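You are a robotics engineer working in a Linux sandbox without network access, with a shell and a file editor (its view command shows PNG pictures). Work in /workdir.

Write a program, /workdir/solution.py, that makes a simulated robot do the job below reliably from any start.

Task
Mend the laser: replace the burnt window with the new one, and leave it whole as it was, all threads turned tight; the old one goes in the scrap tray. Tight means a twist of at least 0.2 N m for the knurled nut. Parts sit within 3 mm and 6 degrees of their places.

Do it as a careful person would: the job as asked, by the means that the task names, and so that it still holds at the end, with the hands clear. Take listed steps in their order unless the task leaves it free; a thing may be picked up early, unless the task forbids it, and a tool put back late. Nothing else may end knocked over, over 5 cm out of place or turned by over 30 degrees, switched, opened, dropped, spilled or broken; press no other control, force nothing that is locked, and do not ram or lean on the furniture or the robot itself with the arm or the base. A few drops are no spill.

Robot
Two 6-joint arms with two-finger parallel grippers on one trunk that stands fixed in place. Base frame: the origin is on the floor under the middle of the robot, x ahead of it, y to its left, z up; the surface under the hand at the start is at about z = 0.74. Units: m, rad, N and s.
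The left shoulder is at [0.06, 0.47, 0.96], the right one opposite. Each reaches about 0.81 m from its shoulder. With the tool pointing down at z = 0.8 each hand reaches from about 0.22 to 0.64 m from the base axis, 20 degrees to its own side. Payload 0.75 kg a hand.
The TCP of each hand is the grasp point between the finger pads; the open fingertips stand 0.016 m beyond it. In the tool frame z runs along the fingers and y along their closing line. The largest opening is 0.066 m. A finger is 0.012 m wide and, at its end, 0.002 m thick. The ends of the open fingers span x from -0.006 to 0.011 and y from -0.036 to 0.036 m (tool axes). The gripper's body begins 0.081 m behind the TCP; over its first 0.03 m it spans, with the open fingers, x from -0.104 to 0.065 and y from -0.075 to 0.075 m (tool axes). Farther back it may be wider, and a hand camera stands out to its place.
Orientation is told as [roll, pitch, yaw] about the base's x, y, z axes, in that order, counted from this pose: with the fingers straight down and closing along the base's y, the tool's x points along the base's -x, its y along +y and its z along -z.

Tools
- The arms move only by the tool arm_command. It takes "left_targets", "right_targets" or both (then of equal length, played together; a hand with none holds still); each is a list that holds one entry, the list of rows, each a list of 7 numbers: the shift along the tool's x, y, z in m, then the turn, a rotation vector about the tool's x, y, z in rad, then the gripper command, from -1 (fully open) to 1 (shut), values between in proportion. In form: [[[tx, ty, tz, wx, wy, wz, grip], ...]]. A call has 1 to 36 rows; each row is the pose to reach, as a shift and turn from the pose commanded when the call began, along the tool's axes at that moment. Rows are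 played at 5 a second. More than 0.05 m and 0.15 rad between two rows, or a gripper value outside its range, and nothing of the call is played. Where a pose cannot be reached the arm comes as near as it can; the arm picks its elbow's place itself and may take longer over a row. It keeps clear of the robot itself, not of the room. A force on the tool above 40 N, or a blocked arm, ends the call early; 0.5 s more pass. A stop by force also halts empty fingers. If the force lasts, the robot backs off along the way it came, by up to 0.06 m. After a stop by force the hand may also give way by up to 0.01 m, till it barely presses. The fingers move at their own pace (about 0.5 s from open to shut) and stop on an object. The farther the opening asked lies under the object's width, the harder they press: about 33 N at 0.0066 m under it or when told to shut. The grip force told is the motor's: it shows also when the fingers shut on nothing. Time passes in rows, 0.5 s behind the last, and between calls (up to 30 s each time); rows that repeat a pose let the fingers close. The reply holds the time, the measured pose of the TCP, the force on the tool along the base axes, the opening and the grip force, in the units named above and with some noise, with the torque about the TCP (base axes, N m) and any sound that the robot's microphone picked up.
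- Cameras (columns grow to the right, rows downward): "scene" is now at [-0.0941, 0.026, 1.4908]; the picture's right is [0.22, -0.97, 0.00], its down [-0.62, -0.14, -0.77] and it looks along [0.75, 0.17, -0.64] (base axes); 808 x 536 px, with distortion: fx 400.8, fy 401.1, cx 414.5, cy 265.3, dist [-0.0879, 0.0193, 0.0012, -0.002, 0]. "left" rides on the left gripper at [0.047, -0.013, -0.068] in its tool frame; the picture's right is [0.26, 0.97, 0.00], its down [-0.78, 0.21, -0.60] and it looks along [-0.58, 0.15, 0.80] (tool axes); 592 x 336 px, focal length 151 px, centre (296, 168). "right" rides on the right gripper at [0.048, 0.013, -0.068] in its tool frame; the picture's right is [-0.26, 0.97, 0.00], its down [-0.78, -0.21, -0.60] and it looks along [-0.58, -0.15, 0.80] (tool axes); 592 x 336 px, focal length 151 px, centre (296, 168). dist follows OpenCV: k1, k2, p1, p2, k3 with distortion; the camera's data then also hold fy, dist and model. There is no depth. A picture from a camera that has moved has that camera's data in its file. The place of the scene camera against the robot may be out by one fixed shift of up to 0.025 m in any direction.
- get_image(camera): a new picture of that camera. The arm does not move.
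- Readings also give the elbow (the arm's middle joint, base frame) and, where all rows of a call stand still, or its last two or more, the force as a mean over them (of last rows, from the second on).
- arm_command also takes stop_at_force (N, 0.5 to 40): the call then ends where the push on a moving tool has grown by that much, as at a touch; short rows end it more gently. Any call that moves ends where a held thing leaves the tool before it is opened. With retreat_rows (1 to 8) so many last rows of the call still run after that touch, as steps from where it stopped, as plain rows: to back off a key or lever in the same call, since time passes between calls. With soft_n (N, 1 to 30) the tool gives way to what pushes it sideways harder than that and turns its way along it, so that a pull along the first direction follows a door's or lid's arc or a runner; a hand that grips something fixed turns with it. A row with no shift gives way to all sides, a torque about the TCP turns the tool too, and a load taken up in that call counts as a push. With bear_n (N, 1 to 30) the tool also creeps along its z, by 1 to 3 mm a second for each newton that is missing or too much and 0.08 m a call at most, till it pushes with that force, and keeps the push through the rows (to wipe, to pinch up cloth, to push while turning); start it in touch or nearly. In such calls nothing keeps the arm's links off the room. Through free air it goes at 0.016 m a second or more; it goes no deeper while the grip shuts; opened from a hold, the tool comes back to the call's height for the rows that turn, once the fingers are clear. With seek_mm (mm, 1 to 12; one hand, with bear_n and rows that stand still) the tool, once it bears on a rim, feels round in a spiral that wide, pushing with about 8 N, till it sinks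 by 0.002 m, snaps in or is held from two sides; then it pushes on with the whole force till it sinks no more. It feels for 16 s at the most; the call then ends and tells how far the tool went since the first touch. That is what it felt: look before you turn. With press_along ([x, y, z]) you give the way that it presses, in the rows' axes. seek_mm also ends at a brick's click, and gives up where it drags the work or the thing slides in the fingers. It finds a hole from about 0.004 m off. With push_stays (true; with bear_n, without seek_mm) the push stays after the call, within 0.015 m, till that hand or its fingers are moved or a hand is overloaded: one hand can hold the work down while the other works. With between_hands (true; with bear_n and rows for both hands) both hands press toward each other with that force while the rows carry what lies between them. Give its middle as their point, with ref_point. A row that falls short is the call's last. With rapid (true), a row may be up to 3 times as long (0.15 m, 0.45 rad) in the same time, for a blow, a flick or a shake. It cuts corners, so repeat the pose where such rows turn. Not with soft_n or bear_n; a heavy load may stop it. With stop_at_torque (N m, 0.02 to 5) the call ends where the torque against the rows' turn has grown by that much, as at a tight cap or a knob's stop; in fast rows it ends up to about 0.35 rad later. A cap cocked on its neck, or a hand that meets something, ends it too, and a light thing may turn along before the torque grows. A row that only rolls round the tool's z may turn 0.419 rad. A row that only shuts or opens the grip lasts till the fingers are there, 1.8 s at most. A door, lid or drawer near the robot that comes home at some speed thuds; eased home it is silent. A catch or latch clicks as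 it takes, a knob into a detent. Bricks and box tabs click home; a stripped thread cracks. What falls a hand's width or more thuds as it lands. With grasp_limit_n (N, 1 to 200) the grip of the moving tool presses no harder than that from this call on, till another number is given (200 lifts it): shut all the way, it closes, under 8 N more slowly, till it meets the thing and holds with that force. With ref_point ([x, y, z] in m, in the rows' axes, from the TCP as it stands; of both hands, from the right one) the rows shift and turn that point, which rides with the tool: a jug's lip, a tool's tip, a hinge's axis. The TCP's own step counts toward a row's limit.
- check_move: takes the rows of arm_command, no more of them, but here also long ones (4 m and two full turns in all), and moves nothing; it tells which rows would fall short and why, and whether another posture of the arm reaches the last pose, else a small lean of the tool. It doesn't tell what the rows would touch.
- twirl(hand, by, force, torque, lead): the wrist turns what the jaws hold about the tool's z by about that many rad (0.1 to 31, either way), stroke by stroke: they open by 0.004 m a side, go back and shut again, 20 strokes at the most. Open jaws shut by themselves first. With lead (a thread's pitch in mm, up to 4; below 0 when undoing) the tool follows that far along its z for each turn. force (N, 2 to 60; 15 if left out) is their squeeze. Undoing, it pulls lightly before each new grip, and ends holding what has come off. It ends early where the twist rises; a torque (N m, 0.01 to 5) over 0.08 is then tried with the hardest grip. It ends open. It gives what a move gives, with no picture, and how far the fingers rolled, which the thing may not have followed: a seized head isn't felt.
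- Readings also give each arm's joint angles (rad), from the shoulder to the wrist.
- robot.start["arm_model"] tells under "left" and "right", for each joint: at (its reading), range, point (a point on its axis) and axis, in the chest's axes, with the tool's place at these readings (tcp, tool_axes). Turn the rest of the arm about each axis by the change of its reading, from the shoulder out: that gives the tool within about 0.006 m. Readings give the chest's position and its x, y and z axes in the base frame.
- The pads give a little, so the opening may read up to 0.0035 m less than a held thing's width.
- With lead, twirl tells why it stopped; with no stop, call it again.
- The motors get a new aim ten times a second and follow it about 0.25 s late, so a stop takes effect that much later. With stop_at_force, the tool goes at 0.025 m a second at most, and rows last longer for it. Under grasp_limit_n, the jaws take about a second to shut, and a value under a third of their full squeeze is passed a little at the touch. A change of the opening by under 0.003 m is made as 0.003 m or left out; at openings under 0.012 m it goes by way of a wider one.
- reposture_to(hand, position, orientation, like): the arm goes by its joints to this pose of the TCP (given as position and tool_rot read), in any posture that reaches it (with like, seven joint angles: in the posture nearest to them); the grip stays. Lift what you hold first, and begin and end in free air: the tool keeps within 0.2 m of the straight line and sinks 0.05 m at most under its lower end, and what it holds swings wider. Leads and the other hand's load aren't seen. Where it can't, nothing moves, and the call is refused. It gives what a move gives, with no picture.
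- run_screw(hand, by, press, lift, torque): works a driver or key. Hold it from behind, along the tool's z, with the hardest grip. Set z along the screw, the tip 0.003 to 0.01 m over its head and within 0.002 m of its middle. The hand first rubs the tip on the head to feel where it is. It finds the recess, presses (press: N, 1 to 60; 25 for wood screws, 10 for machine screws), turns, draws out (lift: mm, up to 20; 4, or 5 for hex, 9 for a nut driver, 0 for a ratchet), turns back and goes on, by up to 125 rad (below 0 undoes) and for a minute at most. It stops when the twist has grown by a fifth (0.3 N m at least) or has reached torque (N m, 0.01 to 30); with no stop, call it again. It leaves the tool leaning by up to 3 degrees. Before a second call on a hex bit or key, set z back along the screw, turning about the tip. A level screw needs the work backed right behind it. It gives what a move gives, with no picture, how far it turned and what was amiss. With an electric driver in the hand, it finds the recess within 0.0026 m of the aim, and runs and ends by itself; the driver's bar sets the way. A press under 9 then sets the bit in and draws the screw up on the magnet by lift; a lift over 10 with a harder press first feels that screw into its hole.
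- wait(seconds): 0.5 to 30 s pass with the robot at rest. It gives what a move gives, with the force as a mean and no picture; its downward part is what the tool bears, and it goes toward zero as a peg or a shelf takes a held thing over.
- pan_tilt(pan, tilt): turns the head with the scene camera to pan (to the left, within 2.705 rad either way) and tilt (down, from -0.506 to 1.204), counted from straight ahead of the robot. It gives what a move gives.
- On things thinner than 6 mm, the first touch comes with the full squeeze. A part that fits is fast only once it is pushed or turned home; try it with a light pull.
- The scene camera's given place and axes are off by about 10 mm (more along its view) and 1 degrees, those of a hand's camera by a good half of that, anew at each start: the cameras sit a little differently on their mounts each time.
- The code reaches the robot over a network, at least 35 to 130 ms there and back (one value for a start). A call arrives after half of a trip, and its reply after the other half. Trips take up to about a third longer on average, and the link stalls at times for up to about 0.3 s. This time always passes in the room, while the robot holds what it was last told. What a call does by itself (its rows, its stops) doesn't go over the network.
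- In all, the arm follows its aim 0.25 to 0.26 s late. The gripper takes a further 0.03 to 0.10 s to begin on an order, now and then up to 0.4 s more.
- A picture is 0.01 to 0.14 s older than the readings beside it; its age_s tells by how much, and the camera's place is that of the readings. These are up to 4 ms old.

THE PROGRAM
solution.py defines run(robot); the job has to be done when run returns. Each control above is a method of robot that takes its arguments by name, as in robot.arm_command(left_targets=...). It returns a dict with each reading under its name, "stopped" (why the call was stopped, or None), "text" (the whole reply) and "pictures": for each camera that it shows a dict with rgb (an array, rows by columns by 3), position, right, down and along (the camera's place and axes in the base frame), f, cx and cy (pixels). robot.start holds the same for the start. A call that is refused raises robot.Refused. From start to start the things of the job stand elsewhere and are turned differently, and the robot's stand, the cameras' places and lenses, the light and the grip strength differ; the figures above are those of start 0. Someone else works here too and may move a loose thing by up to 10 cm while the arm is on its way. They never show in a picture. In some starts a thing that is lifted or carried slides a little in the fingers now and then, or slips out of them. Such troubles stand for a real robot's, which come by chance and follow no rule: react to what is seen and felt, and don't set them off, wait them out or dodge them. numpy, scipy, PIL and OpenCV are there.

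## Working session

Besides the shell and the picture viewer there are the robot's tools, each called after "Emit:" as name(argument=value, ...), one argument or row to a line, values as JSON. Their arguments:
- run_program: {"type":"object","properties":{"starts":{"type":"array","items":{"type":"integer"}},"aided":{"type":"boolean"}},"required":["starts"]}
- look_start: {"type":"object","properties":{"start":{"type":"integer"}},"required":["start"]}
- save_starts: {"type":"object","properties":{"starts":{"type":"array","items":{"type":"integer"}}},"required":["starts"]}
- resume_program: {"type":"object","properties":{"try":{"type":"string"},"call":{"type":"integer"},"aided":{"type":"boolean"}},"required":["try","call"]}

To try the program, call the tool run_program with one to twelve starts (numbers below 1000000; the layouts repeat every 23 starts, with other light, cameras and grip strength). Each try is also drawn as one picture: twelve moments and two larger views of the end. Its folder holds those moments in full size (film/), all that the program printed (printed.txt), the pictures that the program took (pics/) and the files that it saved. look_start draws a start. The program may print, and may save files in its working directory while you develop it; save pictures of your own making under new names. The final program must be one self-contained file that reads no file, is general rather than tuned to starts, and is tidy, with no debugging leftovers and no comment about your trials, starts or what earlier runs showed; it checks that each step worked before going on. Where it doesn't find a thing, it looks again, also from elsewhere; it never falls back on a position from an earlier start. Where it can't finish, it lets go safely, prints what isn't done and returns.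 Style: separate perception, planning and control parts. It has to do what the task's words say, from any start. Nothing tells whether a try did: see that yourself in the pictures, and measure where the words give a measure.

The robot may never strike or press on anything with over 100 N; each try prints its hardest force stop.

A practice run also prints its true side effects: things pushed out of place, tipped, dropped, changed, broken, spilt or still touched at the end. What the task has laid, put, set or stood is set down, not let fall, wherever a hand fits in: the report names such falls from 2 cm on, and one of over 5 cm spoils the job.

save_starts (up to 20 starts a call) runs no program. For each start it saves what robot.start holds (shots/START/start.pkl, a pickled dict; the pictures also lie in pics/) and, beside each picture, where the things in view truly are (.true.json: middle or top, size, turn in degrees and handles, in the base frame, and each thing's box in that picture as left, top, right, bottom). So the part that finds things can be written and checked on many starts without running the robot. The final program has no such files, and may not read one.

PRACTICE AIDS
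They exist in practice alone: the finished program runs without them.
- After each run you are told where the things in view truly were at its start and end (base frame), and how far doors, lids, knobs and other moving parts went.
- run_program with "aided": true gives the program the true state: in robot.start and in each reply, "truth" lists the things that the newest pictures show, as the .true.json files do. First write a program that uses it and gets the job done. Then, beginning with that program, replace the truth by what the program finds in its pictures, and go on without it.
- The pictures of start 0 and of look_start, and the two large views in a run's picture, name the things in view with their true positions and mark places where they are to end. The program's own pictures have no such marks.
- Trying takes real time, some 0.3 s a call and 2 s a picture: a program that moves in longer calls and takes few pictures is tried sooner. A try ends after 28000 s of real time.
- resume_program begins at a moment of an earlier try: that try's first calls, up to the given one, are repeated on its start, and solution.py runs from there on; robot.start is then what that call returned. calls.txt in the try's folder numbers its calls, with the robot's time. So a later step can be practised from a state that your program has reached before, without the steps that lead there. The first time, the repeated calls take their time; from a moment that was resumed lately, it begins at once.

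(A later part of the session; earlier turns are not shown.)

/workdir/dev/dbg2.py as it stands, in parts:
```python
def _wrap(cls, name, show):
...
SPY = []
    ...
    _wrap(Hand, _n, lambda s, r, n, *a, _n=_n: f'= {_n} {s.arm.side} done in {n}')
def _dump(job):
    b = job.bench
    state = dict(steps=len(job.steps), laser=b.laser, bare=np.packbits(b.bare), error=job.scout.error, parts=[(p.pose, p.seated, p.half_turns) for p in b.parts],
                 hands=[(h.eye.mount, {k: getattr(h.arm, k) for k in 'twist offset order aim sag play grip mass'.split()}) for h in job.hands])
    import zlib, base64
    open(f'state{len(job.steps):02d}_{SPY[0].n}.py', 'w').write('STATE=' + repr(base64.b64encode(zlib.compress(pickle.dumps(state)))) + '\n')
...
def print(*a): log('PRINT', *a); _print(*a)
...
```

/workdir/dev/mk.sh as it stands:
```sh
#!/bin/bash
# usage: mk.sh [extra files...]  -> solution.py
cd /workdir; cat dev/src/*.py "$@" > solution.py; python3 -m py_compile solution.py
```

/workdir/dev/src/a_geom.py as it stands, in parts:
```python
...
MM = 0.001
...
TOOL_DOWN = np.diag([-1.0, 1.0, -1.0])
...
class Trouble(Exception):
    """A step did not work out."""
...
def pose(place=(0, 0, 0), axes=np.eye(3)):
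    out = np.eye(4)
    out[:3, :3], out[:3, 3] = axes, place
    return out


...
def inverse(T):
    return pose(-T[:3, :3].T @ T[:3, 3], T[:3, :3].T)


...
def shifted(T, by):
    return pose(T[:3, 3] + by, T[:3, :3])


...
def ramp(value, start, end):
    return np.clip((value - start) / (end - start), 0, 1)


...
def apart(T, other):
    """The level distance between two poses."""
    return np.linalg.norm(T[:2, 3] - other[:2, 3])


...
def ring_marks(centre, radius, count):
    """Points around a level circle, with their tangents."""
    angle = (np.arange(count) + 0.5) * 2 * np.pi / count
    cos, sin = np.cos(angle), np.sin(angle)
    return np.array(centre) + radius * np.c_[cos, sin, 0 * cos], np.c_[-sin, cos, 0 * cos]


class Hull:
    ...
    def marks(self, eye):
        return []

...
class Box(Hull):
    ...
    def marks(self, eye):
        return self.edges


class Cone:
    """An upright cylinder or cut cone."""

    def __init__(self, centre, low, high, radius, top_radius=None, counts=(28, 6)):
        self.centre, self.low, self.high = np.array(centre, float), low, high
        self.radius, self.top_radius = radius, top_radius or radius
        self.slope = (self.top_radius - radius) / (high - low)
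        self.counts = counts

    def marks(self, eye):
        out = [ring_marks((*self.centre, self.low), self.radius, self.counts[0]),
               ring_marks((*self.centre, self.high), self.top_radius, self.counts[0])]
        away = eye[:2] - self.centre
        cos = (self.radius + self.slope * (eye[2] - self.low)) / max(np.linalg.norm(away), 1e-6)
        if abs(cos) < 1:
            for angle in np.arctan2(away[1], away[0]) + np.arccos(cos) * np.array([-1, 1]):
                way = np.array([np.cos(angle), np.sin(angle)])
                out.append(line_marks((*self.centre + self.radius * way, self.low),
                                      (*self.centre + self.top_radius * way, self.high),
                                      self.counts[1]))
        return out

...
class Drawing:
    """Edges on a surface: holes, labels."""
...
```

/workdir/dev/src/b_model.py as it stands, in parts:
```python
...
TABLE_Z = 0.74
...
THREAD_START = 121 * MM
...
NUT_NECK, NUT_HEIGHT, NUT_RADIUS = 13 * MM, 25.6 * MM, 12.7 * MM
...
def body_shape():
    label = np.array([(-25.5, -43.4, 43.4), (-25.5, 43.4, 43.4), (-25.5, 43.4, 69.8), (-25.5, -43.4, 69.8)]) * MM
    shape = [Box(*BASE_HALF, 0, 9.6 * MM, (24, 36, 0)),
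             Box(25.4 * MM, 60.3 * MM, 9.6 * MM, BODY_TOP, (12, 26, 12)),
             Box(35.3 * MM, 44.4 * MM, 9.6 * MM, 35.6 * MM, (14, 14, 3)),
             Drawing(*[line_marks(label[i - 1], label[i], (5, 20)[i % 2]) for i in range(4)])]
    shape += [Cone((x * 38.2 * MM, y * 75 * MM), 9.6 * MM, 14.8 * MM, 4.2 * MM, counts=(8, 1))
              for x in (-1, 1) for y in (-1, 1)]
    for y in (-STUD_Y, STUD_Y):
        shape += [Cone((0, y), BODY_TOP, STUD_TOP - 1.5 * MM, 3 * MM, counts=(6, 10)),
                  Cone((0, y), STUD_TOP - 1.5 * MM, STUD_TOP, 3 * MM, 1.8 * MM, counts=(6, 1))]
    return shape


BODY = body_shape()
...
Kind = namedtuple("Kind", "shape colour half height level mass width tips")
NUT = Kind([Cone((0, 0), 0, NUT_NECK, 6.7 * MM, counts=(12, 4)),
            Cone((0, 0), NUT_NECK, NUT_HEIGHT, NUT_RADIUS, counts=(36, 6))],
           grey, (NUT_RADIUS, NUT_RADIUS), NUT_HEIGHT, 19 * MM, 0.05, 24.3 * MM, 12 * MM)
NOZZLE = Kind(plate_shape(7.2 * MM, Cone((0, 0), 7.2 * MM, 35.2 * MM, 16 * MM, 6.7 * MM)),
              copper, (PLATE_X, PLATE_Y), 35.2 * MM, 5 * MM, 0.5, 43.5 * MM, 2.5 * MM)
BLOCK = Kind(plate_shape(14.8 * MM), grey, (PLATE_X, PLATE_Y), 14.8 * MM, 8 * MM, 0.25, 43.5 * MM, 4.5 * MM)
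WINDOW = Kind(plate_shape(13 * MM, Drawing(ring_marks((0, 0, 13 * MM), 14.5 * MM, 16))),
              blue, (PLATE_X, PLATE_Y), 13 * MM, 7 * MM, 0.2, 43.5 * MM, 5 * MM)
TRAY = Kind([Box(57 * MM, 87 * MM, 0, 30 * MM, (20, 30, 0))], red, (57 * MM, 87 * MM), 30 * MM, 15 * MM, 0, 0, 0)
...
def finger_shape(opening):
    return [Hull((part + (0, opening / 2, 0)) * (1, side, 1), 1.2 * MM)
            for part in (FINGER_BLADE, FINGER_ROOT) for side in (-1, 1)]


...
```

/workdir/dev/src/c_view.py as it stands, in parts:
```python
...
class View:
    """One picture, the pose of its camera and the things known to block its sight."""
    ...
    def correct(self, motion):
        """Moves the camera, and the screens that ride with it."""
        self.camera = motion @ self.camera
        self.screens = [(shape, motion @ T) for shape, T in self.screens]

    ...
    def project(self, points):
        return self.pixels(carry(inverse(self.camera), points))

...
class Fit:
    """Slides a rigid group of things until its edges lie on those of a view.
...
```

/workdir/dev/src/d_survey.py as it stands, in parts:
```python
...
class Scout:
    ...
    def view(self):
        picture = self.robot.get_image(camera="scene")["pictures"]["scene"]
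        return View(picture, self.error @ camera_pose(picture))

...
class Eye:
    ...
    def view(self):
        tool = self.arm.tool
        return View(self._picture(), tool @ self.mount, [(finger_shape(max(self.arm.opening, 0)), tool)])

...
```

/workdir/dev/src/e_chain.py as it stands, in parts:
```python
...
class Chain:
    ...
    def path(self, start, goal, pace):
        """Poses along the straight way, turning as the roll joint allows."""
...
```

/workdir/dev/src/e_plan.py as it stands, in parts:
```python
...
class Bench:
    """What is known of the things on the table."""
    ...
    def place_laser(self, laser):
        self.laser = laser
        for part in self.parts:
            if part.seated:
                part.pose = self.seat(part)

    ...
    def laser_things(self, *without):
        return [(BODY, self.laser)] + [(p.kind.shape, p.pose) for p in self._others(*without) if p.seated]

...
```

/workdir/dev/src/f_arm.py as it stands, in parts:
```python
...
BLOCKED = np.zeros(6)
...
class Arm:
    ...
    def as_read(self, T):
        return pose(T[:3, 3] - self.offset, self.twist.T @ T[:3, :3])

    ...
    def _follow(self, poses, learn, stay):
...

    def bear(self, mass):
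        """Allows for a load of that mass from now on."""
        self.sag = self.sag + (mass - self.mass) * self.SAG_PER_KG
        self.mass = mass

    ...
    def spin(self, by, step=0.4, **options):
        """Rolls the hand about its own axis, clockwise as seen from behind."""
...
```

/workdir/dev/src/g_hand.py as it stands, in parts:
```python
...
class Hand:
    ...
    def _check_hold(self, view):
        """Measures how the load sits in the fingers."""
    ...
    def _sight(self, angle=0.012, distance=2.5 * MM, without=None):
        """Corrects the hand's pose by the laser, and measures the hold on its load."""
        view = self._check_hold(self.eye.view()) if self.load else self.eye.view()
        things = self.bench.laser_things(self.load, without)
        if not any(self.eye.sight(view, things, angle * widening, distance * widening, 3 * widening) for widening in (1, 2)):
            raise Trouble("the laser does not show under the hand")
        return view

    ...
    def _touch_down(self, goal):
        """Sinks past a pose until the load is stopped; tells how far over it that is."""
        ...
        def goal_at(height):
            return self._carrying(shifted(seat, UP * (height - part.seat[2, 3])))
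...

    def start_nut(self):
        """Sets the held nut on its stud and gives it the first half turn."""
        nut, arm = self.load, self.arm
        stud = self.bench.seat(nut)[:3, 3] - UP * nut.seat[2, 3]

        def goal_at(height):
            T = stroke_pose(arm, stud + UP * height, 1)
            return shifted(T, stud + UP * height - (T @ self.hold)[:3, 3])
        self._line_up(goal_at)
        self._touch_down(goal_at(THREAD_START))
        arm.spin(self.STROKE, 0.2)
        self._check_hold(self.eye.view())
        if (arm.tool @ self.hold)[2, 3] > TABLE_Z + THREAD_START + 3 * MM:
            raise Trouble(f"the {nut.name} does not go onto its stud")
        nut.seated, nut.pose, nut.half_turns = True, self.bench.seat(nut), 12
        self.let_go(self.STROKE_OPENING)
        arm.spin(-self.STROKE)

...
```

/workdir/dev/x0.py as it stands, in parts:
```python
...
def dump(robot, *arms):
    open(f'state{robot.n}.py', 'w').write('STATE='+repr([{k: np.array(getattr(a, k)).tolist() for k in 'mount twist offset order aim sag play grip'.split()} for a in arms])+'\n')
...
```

```bash
cd /workdir; cat > dev/rl.py <<'E'
"""offline replay helpers: exec with the current model"""
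import glob, pickle, zlib, base64, json, os
from PIL import Image, ImageDraw
src = ''.join(open(f).read() for f in sorted(glob.glob('/workdir/dev/src/*.py')))
exec(src)
np.set_printoptions(precision=2, suppress=True, linewidth=200)
def load(run):
    P = pickle.load(open(f'/workdir/runs/{run}/pics.pkl', 'rb'))
    files = [f for f in sorted(glob.glob(f'/workdir/runs/{run}/pics/*.png'), key=lambda f: int(os.path.basename(f).split('_')[0])) if not os.path.basename(f).startswith('000')]
    files = files[len(files)-len(P):] if len(files) > len(P) else files
    for p, f in zip(P, files): p['file'] = f
    return P
def pic(p):
    return dict(p['pic'], rgb=np.array(Image.open(p['file']).convert('RGB')))
def state(run, n):
    fs = sorted(glob.glob(f'/workdir/runs/{run}/state*.py'), key=lambda f: int(f.split('_')[-1][:-3]))
    f = [f for f in fs if int(f.split('_')[-1][:-3]) >= n] or fs[-1:]
    d = {}; exec(open(f[0]).read(), d)
    return pickle.loads(zlib.decompress(base64.b64decode(d['STATE'])))
def reading(p):
    s = p['cam']
    return pose(p['read'][s+'_position'], Rotation.from_euler('xyz', p['read'][s+'_tool_rot']).as_matrix() @ TOOL_DOWN)
def draw(view, things, out=None, crop=None, scale=4, more=()):
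    im = Image.fromarray(view.rgb); im = im.resize((im.width*scale, im.height*scale), Image.BICUBIC); d = ImageDraw.Draw(im)
    for th, col in [(things, (0, 255, 0))] + [(m, (255, 0, 0)) for m in more]:
        for x, y in (view.project(view.marks(th)[0]) + 0.5) * scale: d.ellipse((x-1, y-1, x+1, y+1), fill=col)
    if crop == 'auto':
        at = view.project(view.marks(things)[0]); c = (at.min(0)+at.max(0))/2; h = max((at.max(0)-at.min(0)).max()/2+12, 40)
        crop = (*(c-h), *(c+h)); im = im.crop([int(v*scale) for v in crop]).resize((400, 400), Image.BICUBIC)
    elif crop: im = im.crop([v*scale for v in crop])
    if out: im.save(out)
    return im
def sheet(ims, out, cols=4):
    w = max(i.width for i in ims); h = max(i.height for i in ims)
    W = Image.new('RGB', (w*cols, h*((len(ims)+cols-1)//cols)))
    for k, i in enumerate(ims): W.paste(i, (w*(k % cols), h*(k//cols)))
    W.save(out)
E
cat > /tmp/t1.py <<'E'
exec(open('/workdir/dev/rl.py').read())
ims=[]
for run in ('037_start0','037_start5'):
    P=load(run)
    for p in P:
        if p['cam']=='scene' or p['n']<26 or p['n']>260: continue
        s=state(run,p['n']); m,d=s['hands'][p['cam']=='right']; R=reading(p); L=s['laser']
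        tool=pose(R[:3,3]+d['offset'], d['twist']@R[:3,:3])
        w=p['read'][p['cam']+'_width']
        if apart(tool,L)>0.08 or w<0.04: continue
        v=View(pic(p), tool@m, [(finger_shape(w),tool)])
        b=Bench(); b.place_laser(L)
        nuts=[n for n in b.nuts if any(t['name'].startswith('knur') and np.hypot(*(np.array(t['centre'][:2])-n.pose[:2,3]))<0.015 and t['centre'][2]>0.86 for t in p['truth'])]
        v.screens+=[(NUT.shape,n.pose) for n in nuts]
        f=Fit(v,b.laser_things(*b.nuts),pose(tool[:3,3]),[0.02]*3+[0.004]*3,6)
        v.screens=v.screens[:1]; v.correct(inverse(f.motion))
        for n in nuts:
            out=[]
            for r in (12.7,12.3,12.0):
                g=Fit(v,[([Drawing(ring_marks((0,0,NUT_HEIGHT),r*MM,64))],n.pose)],n.pose,[.001,.001,.001,.003,.003,.005],2)
                out.append(f'{g.score:.2f} {g.change[3:]*1000}' if g.count else '-')
            print(run[-1],p['n'],p['cam'][0],n.name[0],f'{f.score:.2f}',(v.camera[:3,3]-n.pose[:3,3])*1000,*out)
            ims.append(draw(v,[(NUT.shape,n.pose)],crop='auto'))
sheet(ims[:12],'/tmp/a.png')
E
python3 /tmp/t1.py
```

```text
0 28 l l 0.72 [-48.14 -85.17 172.22] 0.90 [-0.28  0.06  0.3 ] 0.87 [-0.65 -0.63  1.65] 0.81 [-0.78 -1.08  2.61]
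0 28 l r 0.72 [-46.82  10.82 172.22] 0.84 [ 1.44 -0.69 -4.37] 0.91 [ 0.56 -0.47 -1.56] 0.94 [-0.14 -0.32  0.65]
0 30 l l 0.83 [-13.86 -86.71 154.28] 0.89 [-0.09 -0.6   0.67] 0.81 [-0.21 -1.57  2.22] 0.71 [-0.14 -1.72  2.85]
0 30 l r 0.83 [-12.55   9.28 154.28] 0.87 [ 0.62 -0.02 -2.91] 0.83 [ 0.27  0.04 -0.46] 0.86 [-0.   -0.01  1.02]
0 73 l l 0.85 [ 26.67  46.24 152.57] 0.85 [-2.03 -1.92 -4.03] 0.89 [-1.44 -0.95 -1.48] 0.91 [-0.96 -0.13  0.74]
0 73 l r 0.85 [ 27.99 142.23 152.57] 0.91 [ 0.26  0.01 -0.03] 0.90 [-0.08  0.15 -0.18] 0.89 [-0.35  0.24 -0.22]
0 76 l l 0.82 [ 27.62  46.18 123.27] 0.80 [-1.54 -0.55 -1.21] 0.79 [-0.84  0.57  1.24] 0.77 [-0.32  1.36  3.01]
0 76 l r 0.82 [ 28.94 142.17 123.27] 0.84 [ 0.62 -0.08 -0.5 ] 0.85 [ 0.2   0.06 -0.53] 0.85 [-0.06  0.15 -0.57]
0 163 r r 0.81 [-23.72  33.61 141.87] 0.87 [ 0.5   0.12 -1.15] 0.87 [-0.14  0.93  1.77] 0.86 [-0.61  1.55  3.97]
0 165 r r 0.69 [-25.    36.95 117.73] 0.96 [ 0.22  0.21 -0.88] 0.96 [-0.48  1.21  1.66] 0.95 [-1.03  1.99  3.63]
5 31 l l 0.88 [-19.82 -98.65 160.43] 0.94 [ 0.02 -0.18 -0.5 ] 0.89 [-0.19 -0.92  0.77] 0.78 [-0.09 -0.8   1.15]
5 31 l r 0.88 [-21.28  -2.66 160.43] 0.86 [ 1.08  0.11 -4.43] 0.86 [ 0.53  0.11 -1.13] 0.86 [0.14 0.1  1.3 ]
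5 35 l l 0.85 [  9.42 -95.21 158.84] 0.85 [-0.24 -0.04 -0.32] 0.78 [-0.15 -0.69  0.86] 0.74 [ 0.05 -0.74  1.39]
5 35 l r 0.85 [  7.96   0.78 158.84] 0.85 [-0.13  0.19 -3.29] 0.81 [-0.09  0.06 -1.11] 0.88 [-0.03 -0.04  0.49]
5 71 l l 0.89 [ 16.47  45.48 144.26] 0.89 [-0.61 -1.9  -3.74] 0.92 [-0.18 -0.81 -0.89] 0.92 [0.15 0.04 1.29]
5 71 l r 0.89 [ 15.02 141.47 144.26] 0.79 [ 0.08 -1.6  -0.89] 0.87 [-0.11 -0.99 -0.47] 0.91 [-0.21 -0.4   0.  ]
5 73 l l 0.88 [ 15.82  44.98 117.7 ] 0.75 [-0.07 -0.56 -1.42] 0.76 [0.38 0.41 0.77] 0.75 [0.45 0.69 1.73]
5 73 l r 0.88 [ 14.36 140.97 117.7 ] 0.68 [ 0.5  -1.21 -0.06] 0.73 [ 0.22 -0.66  0.22] 0.74 [ 0.15 -0.16  0.46]
5 189 l r 0.90 [ 18.34  45.78 137.51] 0.85 [-0.51 -1.36 -2.9 ] 0.87 [-0.13 -0.2  -0.05] 0.86 [0.24 0.63 1.96]
5 191 l r 0.88 [ 17.99  44.56 117.93] 0.77 [-0.78 -1.61 -2.96] 0.82 [-0.32 -0.66 -0.84] 0.84 [-0.01  0.17  0.88]
```

View /tmp/a.png

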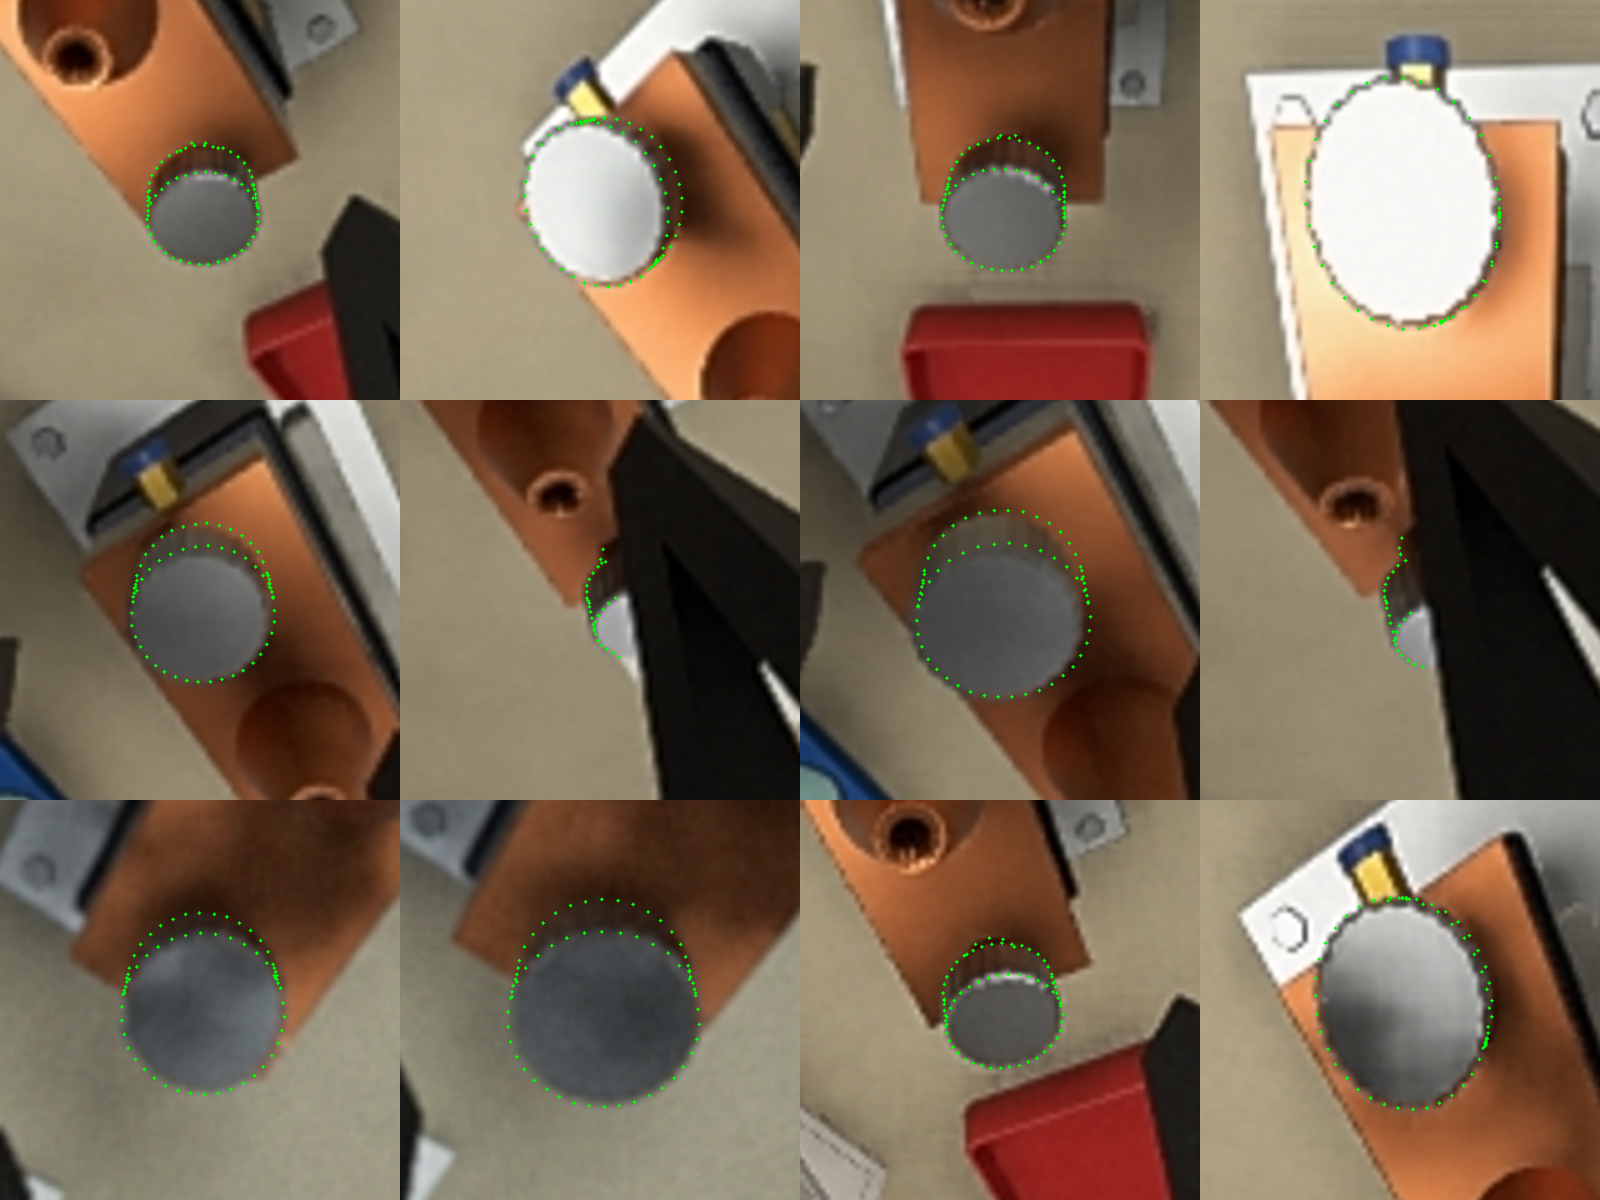

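```bash
cd /workdir; python3 - <<'E'
import re
def sub(f, a, b, n=1):
    s=open('dev/src/'+f).read(); assert s.count(a)>=1,(f,a); open('dev/src/'+f,'w').write(s.replace(a,b) if n==0 else s.replace(a,b,n))
sub('a_geom.py','''    """An upright cylinder or cut cone."""

    def __init__(self, centre, low, high, radius, top_radius=None, counts=(28, 6)):''','''    """An upright cylinder or cut cone, with so many marks on its lower rim, upper rim and flanks."""

    def __init__(self, centre, low, high, radius, top_radius=None, counts=(28, 28, 6)):''')
sub('a_geom.py','self.top_radius, self.counts[0])]','self.top_radius, self.counts[1])]')
sub('a_geom.py','''                                      self.counts[1]))''','''                                      self.counts[2]))''')
sub('b_model.py','counts=(8, 1)','counts=(8, 8, 1)')
sub('b_model.py','counts=(6, 10)','counts=(6, 6, 10)')
sub('b_model.py','counts=(6, 1)','counts=(6, 6, 1)')
sub('b_model.py','''counts=(12, 4)),
            Cone((0, 0), NUT_NECK, NUT_HEIGHT, NUT_RADIUS, counts=(36, 6))],''','''counts=(6, 1, 2)),
            Cone((0, 0), NUT_NECK, NUT_HEIGHT, NUT_RADIUS, 12.35 * MM, counts=(12, 56, 2))],''')
sub('f_arm.py','''    def bear(self, mass):''','''    def rub(self, goal, width):
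        """Runs a level spiral of that width about a pose, and ends in its middle."""
        angles = np.arange(1, 33) * np.pi / 5
        radii = width * ramp(angles, -2 * np.pi, 5 * np.pi)
        ways = np.c_[radii * np.cos(angles), radii * np.sin(angles), 0 * angles]
        self._follow([self.as_read(shifted(goal, way)) for way in (*ways, np.zeros(3))], BLOCKED, 0.05)

    def bear(self, mass):''')
sub('g_hand.py','''        self._touch_down(goal_at(THREAD_START))
        arm.spin(self.STROKE, 0.2)
        self._check_hold(self.eye.view())
        if (arm.tool @ self.hold)[2, 3] > TABLE_Z + THREAD_START + 3 * MM:
            raise Trouble(f"the {nut.name} does not go onto its stud")
''','''        self._feel_onto_stud(goal_at)
        arm.spin(self.STROKE, 0.2)
''')
sub('g_hand.py','''    def start_nut(self):''','''    def _feel_onto_stud(self, goal_at):
        """Lowers the held nut, and rubs it on the stud's tip until it sinks over that."""
        for width in np.array([0, 2, 3, 4]) * MM:
            if width:
                self.arm.rub(goal_at(THREAD_START + MM), width)
            self._touch_down(goal_at(THREAD_START))
            self._sight(0.008, 1.5 * MM)
            if (self.arm.tool @ self.hold)[2, 3] < TABLE_Z + THREAD_START + 2.5 * MM:
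                return
        raise Trouble(f"the {self.load.name} does not go onto its stud")

    def start_nut(self):''')
E
cat >> dev/dbg2.py <<'E'
E
python3 - <<'E'
s=open('/workdir/dev/dbg2.py').read()
s=s.replace("def _dump(job):","""FITS = []
_NAMES = {id(v): k for k, v in dict(BODY=BODY, NUT=NUT.shape, NOZZLE=NOZZLE.shape, BLOCK=BLOCK.shape, WINDOW=WINDOW.shape, TRAY=TRAY.shape).items()}
def _raw(things): return [(_NAMES.get(id(sh)) or [(s.corners, s.planes) for s in sh], T) for sh, T in things]
def _keep(s, r, n, *a, **k):
    if s.things:
        FITS.append(dict(n=SPY[0].n, camera=s.view.camera, screens=_raw(s.view.screens), things=_raw(s.things), pivot=s.pivot, doubt=s.doubt, tries=a[4] if len(a) > 4 else 4, score=s.score, motion=s.motion))
        pickle.dump(FITS, open('fits.pkl', 'wb'))
_wrap(Fit, '__init__', _keep)
def _dump(job):""")
open('/workdir/dev/dbg2.py','w').write(s)
E
ls runs/037_start5; grep -n "^4[0-9][0-9] \|^50" runs/037_start5/calls.txt | sed -n 70,95p | tr '\n' ';'; grep -B1 "STEP screw" runs/037_start5/log.txt | cut -c1-80;  grep -B1 "STEP screw" runs/037_start0/log.txt | cut -c1-80; sed -n 486,491p runs/037_start0/calls.txt
```

```text
calls.txt
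film
film.png
log.txt
pics
pics.pkl
printed.txt
solution.py
state03_493.py
state04_457.py
state05_423.py
state06_384.py
state07_350.py
state08_319.py
state09_290.py
state10_183.py
state11_68.py
state12_41.py
468:468 854.0 s arm_command;469:469 855.2 s arm_command;470:470 858.0 s arm_command;471:471 858.1 s get_image;472:472 861.1 s arm_command;473:473 864.3 s arm_command;474:474 868.5 s arm_command;475:475 869.4 s arm_command;476:476 869.4 s get_image;477:477 872.2 s arm_command;478:478 872.3 s get_image;479:479 873.5 s arm_command;480:480 874.3 s arm_command;481:481 875.1 s arm_command;482:482 875.2 s get_image;483:483 878.0 s arm_command;484:484 878.1 s get_image;485:485 880.1 s arm_command;486:486 880.2 s get_image;487:487 882.9 s arm_command;488:488 883.7 s arm_command;489:489 884.9 s arm_command;490:490 887.7 s arm_command;491:491 890.1 s arm_command;492:492 890.2 s get_image;493:493 891.3 s arm_command;#493 t891 arm l 1r [0. 0. 0.] g-1.00  p[491.9 118.9 938.1] r[ 2.5 16.8 93. ] F[ 
== STEP screw the left nut tight t=891 real=1143
#489 t924 arm l 1r [0. 0. 0.] g-1.00  p[441.4  16.7 931.4] r[ 1.7 14.1 91.1] F[-
== STEP screw the left nut tight t=924 real=1161
486 919.9 s arm_command
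487 922.4 s arm_command
488 922.5 s get_image
489 923.5 s arm_command
490 924.8 s arm_command
491 927.8 s arm_command
```

```bash
cd /workdir; dev/mk.sh dev/dbg.py runs/037_start5/state03_493.py dev/dbg2.py
```

```text
(no output)
```

Emit:
resume_program(
  try="037_start5",
  call=493,
  aided=true,
)

```text
start 5: the program ran to its end; ended at 1208 s after 160 calls; force stops 0; side effects: none; picture: runs/038_start5/film.png
truly, at the start (base frame, m): new window middle [0.42, -0.211, 0.75], turned -36.0 degrees; air jet block middle [0.493, 0.11, 0.84], turned -90.0 degrees; copper nozzle middle [0.493, 0.11, 0.865], turned -90.0 degrees; knurled nut middle [0.493, 0.158, 0.868], turned -90.0 degrees; knurled nut middle [0.493, 0.062, 0.868], turned -90.0 degrees; burnt window middle [0.493, 0.11, 0.826], turned -90.0 degrees; scrap tray top [0.498, 0.38, 0.744], turned -90.0 degrees; clean pad middle [0.47, -0.188, 0.742], turned -123.0 degrees
truly, at the end (base frame, m): new window middle [0.494, 0.109, 0.826], turned -90.0 degrees; air jet block middle [0.494, 0.11, 0.84], turned -90.0 degrees; copper nozzle middle [0.494, 0.109, 0.865], turned -90.0 degrees; knurled nut middle [0.493, 0.158, 0.868], turned 28.0 degrees; knurled nut middle [0.388, 0.278, 0.753], turned 131.0 degrees; burnt window middle [0.501, 0.382, 0.75], turned -90.0 degrees; scrap tray top [0.498, 0.38, 0.744], turned -90.0 degrees; scrap tray middle [0.498, 0.38, 0.755], turned -90.0 degrees; clean pad middle [0.47, -0.188, 0.742], turned -123.0 degrees
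The right nut: the right nut is not where it was; trying again.
The right nut: the right nut has been moved; trying again.
The right nut: the right nut has been moved; trying again.
The right nut: the right nut has been moved; trying again.
The right nut: the right nut has been moved; trying again.
Stopped: the right nut has been moved. Not done: screw the right nut tight; leave the burnt window in the scrap tray.
```

```bash
cd /workdir; grep -v "^#.*image" runs/038_start5/log.txt | cut -c1-200 | awk 'NR<=52' ; echo ...; grep -n "twist\|TROUBLE\|torque" runs/038_start5/log.txt | grep -v sight | cut -c1-240 | tail -14
```

```text
#1 t892 arm l 1r [0. 0. 0.] g-1.00  p[491.9 118.7 938.2] r[ 2.5 16.8 93. ] F[ 2.6 -1.6 -0.6] T[16. 12. -8.] w65.7 gf0.1  
== STEP screw the left nut tight t=892 real=552
#2 t893 arm l 2r [0. 0. 0.] g-0.34  p[492.4 118.4 938.4] r[ 2.4 16.9 93. ] F[11.3 -7.   1.7] T[22. 26. -6.] w43.8 gf0.1  
#3 t895 arm l 6r [  4.7   9.3 -40.4] g-0.34  p[483.4 124.6 979. ] r[ 2.  17.1 92.8] F[-5.7  3.2 -4.3] T[-21. -23.   6.] w43.8 gf0.0  
#4 t897 arm l 2r [-14.6   2.8  40.1] g-0.34  p[481.  127.  939.7] r[ 1.9 16.9 93. ] F[12.7 -6.6  2.3] T[21. 27. -8.] w43.8 gf0.0  
#5 t900 arm l 12r [-91.5  80.3 -29.9] g-0.34  p[397.  219.2 946.7] r[ 1.3  3.1 91.6] F[ 5.2 -2.8  1.5] T[ 0. 13. -4.] w43.8 gf0.1  
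#6 t903 arm l 12r [-5.2 -3.9 94.4] g-0.34  p[398.2 219.  850.8] r[ 1.7  3.1 91.1] F[ 4.8 -4.4 -1.6] T[2. 3. 4.] w43.8 gf0.0  
   fit 0.65 66 [-0. -0. -0.] [-0.9  0.4 -0.5]
  found [396.6 218.4 738.1] [-0. -0. 90.] [('knur', [398.0, 219.0, 753.0], 93.0, 0), ('knur', [388.0, 278.0, 753.0], 131.0, 0)]
#8 t906 arm l 12r [-0.9  0.1 50.6] g-0.34  p[396.9 217.7 800.2] r[ 1.6  2.8 91.4] F[-0.3  0.4 -2.7] T[-12. -31.  -6.] w43.8 gf0.0  
  settle True 0 [ 0.4  0.9 -0.1] [-0.   0.  -0.1] st 0.421
   fit 0.68 67 [-0.   0.1 -0. ] [ 1.2  0.1 -1.7]
  found [396.5 219.6 736.4] [-0.1  0.  90. ] [('knur', [398.0, 219.0, 753.0], 93.0, 0), ('knur', [388.0, 278.0, 753.0], 131.0, 0)]
#10 t910 arm l 13r [-4.3 -1.7 31.6] g-0.34  p[397.7 220.1 769. ] r[ 1.7  3.  91.2] F[ 2.1 -2.1 -0.2] T[11. 16. -5.] w43.8 gf0.0  
  settle True 0 [-0.5 -0.3 -0.6] [ 0.1 -0.1  0.1] st 0.419
#11 t911 arm l 2r [0. 0. 0.] g1.00  p[398.1 220.  768.8] r[ 1.5  3.1 91.2] F[ 7.8 -6.   0.7] T[21. 34. -1.] w24.6 gf33.3  
  grip 24.6 [-0.9 -0.2 -0.4] 2
#12 t914 arm l 11r [  2.6  -2.8 -22.9] g1.00  p[398.9 220.1 790.1] r[ 1.2  3.2 91.5] F[ 1.  -1.3 -2.5] T[12. 20.  3.] w24.6 gf32.9  
   fit 0.72 53 [0.  0.3 0. ] [-0.1 -0.4  0.4]
  held [397.8 219.5 758.1] [-0.6  0.1 90.3] [('knur', [399.0, 219.0, 774.0], 93.0, 1), ('knur', [388.0, 278.0, 753.0], 131.0, 0)]
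= pick left done in 12
#14 t916 arm l 10r [  2.1   1.5 -25.6] g1.00  p[398.5 220.1 814.7] r[ 1.5  3.  91.1] F[-4.6  3.5 -3.8] T[-13. -18.   2.] w24.6 gf33.0  
#15 t920 arm l 14r [   6.8    3.  -132.7] g1.00  p[397.7 220.1 947.8] r[ 1.4  3.1 91.4] F[-2.4  2.5 -4.7] T[-6. -4.  0.] w24.6 gf33.0  
#16 t924 arm l 16r [ 61.8 -93.1   2.8] g1.00  p[492.7 159.8 944.9] r[-0.1  3.2 55.3] F[-7.5  5.  -5.2] T[-24. -24.   1.] w24.6 gf32.3  
#17 t926 arm l 6r [-0.5  0.8 26.8] g1.00  p[493.9 158.9 925.7] r[-1.   3.2 55.3] F[ 7. -5.  3.] T[19. 29. -2.] w24.6 gf32.8  
  settle True 0 [-0.9  0.3 -3.7] [0.3 0.6 0.2] st 0.556
   fit 0.82 53 [-0.3  0.4 -0. ] [-0.1 -0.1 -0.3]
  held [492.9 158.6 893.3] [-0.9 -0.  54.1] [('knur', [494.0, 158.0, 908.0], 58.0, 1), ('knur', [388.0, 278.0, 753.0], 131.0, 0)]
   fit 0.78 211 [-0.2  0.1  0. ] [ 0.3 -1.6  0.1]
  sight True twist [ 3.  -1.8 -1.3] offset [-1.1  1.4 -4.1]
#19 t928 arm l 9r [ 0.8 -0.8 12.6] g1.00  p[492.4 157.5 905.2] r[ 0.2  3.7 55.8] F[ 9.1 -6.8  0.7] T[23. 25. -3.] w24.6 gf33.3  
#20 t929 arm l 1r [-0.7 -0.8 -4.8] g1.00  p[491.9 158.1 907.5] r[ 0.4  3.7 55.8] F[-7.6  4.7 -5.6] T[-23. -25.   9.] w24.6 gf32.9  
  settle True 1 [ 1.4 -0.3  3. ] [-0.2 -0.7 -0.3] st 0.554
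   fit 0.82 53 [-0.1  0.4 -0. ] [-0.5 -0.1  0.5]
  held [489.7 159.1 875.6] [-0.2  1.2 54.6] [('knur', [492.0, 157.0, 891.0], 59.0, 0), ('knur', [388.0, 278.0, 753.0], 131.0, 0)]
   fit 0.74 184 [ 0.3  0.1 -0. ] [ 0.  -0.2 -0.4]
  sight True twist [ 2.8 -1.9 -1.3] offset [-1.2  1.6 -3.7]
#22 t931 arm l 2r [-0.5 -0.1  8.3] g1.00  p[494.3 158.  905.2] r[-0.3  3.3 55.3] F[ 9.3 -5.9  2. ] T[15. 34.  3.] w24.6 gf33.2  
  settle True 0 [-0.7 -0.  -1.7] [0.1 0.2 0.3] st 0.553
   fit 0.83 53 [0.  0.4 0. ] [-0.3 -0.   0.3]
  held [492.3 158.9 874. ] [-1.   0.9 54.1] [('knur', [495.0, 157.0, 889.0], 58.0, 1), ('knur', [388.0, 278.0, 753.0], 131.0, 0)]
   fit 0.74 180 [ 0. -0. -0.] [ 0.  -0.1 -0.2]
  sight True twist [ 2.8 -1.8 -1.3] offset [-1.2  1.7 -3.5]
#24 t934 arm l 11r [-0.4  0.2 15. ] g1.00  p[494.6 157.5 895.4] r[-0.6  3.3 55.8] F[-4.2  3.1  4.5] T[-12.  -6.  -4.] w24.6 gf32.9  
#25 t935 arm l 5r [-0.8  0.   3. ] g1.00  p[494.9 157.4 895.2] r[-1.   3.4 55.3] F[ 6.8 -3.2  9. ] T[22. 40. -3.] w24.6 gf33.2  
  touch 3.1 2
   fit 0.87 54 [0.  0.4 0. ] [-0.2 -0.2  0. ]
  held [493.1 157.9 864.2] [-1.8  1.1 54.1] [('knur', [495.0, 156.0, 879.0], 58.0, 1), ('knur', [388.0, 278.0, 753.0], 131.0, 0)]
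   fit 0.71 167 [0.1 0.1 0. ] [ 0.2 -0.1 -0.5]
  sight True twist [ 2.6 -1.9 -1.3] offset [-1.4  1.9 -3. ]
#27 t943 arm l 33r [ 0.8 -0.1 -6.4] g1.00  p[493.4 159.4 893.6] r[-0.8  3.3 55.4] F[0.3 0.8 1.4] T[16. 30. -3.] w24.6 gf33.3  
#28 t944 arm l 5r [-0.1 -0.5  1.6] g1.00  p[493.2 159.3 889.8] r[ 0.4  3.3 55.7] F[ 7.4 -4.4  6.7] T[24. 46. -5.] w24.6 gf33.3  
...
99:#56 t1002 arm l 16r [ 0.2  0.1 -0. ] g1.00 {'stop_at_torque': 0.15} p[491.8 158.3 889.9] r[  -0.1   -3.2 -121.1] F[-0.1 -0.1 -1.1] T[28. 28.  5.] w24.3 gf32.8  
106:#62 t1012 arm l 16r [ 0.2  0.1 -0. ] g1.00 {'stop_at_torque': 0.15} p[492.1 158.  886.5] r[   0.3   -3.4 -121.6] F[ 8.1 -4.6  3.7] T[41. 58.  2.] w24.3 gf33.3  
111:#66 t1021 arm l 16r [ 0.2  0.1 -0. ] g1.00 {'stop_at_torque': 0.15} p[491.7 157.7 888.1] r[   0.3   -3.4 -121.6] F[-2.9  1.1  1.2] T[-10.  -5.  11.] w24.3 gf32.9  
116:#70 t1032 arm l 16r [ 0.2  0.1 -0. ] g1.00 {'stop_at_torque': 0.15} p[492.2 158.4 887.6] r[   0.3   -3.4 -121.4] F[-9.6  5.2 -0.4] T[-12.  -7.   6.] w24.3 gf33.4  
123:#76 t1043 arm l 16r [ 0.2  0.1 -0. ] g1.00 {'stop_at_torque': 0.15} p[491.7 157.6 886.7] r[  -0.1   -3.4 -121.5] F[-5.6  3.4  0.7] T[-13. -25.  12.] w24.3 gf33.0  
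128:#80 t1051 arm l 16r [ 0.2  0.1 -0. ] g1.00 {'stop_at_torque': 0.15} p[491.7 157.8 885.6] r[  -0.1   -3.2 -121.4] F[-3.4  2.5 -0.4] T[20.  2.  8.] w24.0 gf33.3  
133:#84 t1058 arm l 16r [ 0.2  0.1 -0. ] g1.00 {'stop_at_torque': 0.15} p[491.6 157.9 886.8] r[-1.9  2.6 18.2] F[-8.4  5.3 -0.5] T[-18. -40. -27.] w24.6 gf32.9 stopped in row 4 (left hand): the torque grew by the amount asked; the commanded
139:  twist True 5 0.49
157:!! TROUBLE in _find: the right nut is not where it was
176:!! TROUBLE in pick: the right nut has been moved
195:!! TROUBLE in pick: the right nut has been moved
214:!! TROUBLE in pick: the right nut has been moved
233:!! TROUBLE in pick: the right nut has been moved
252:!! TROUBLE in pick: the right nut has been moved
```

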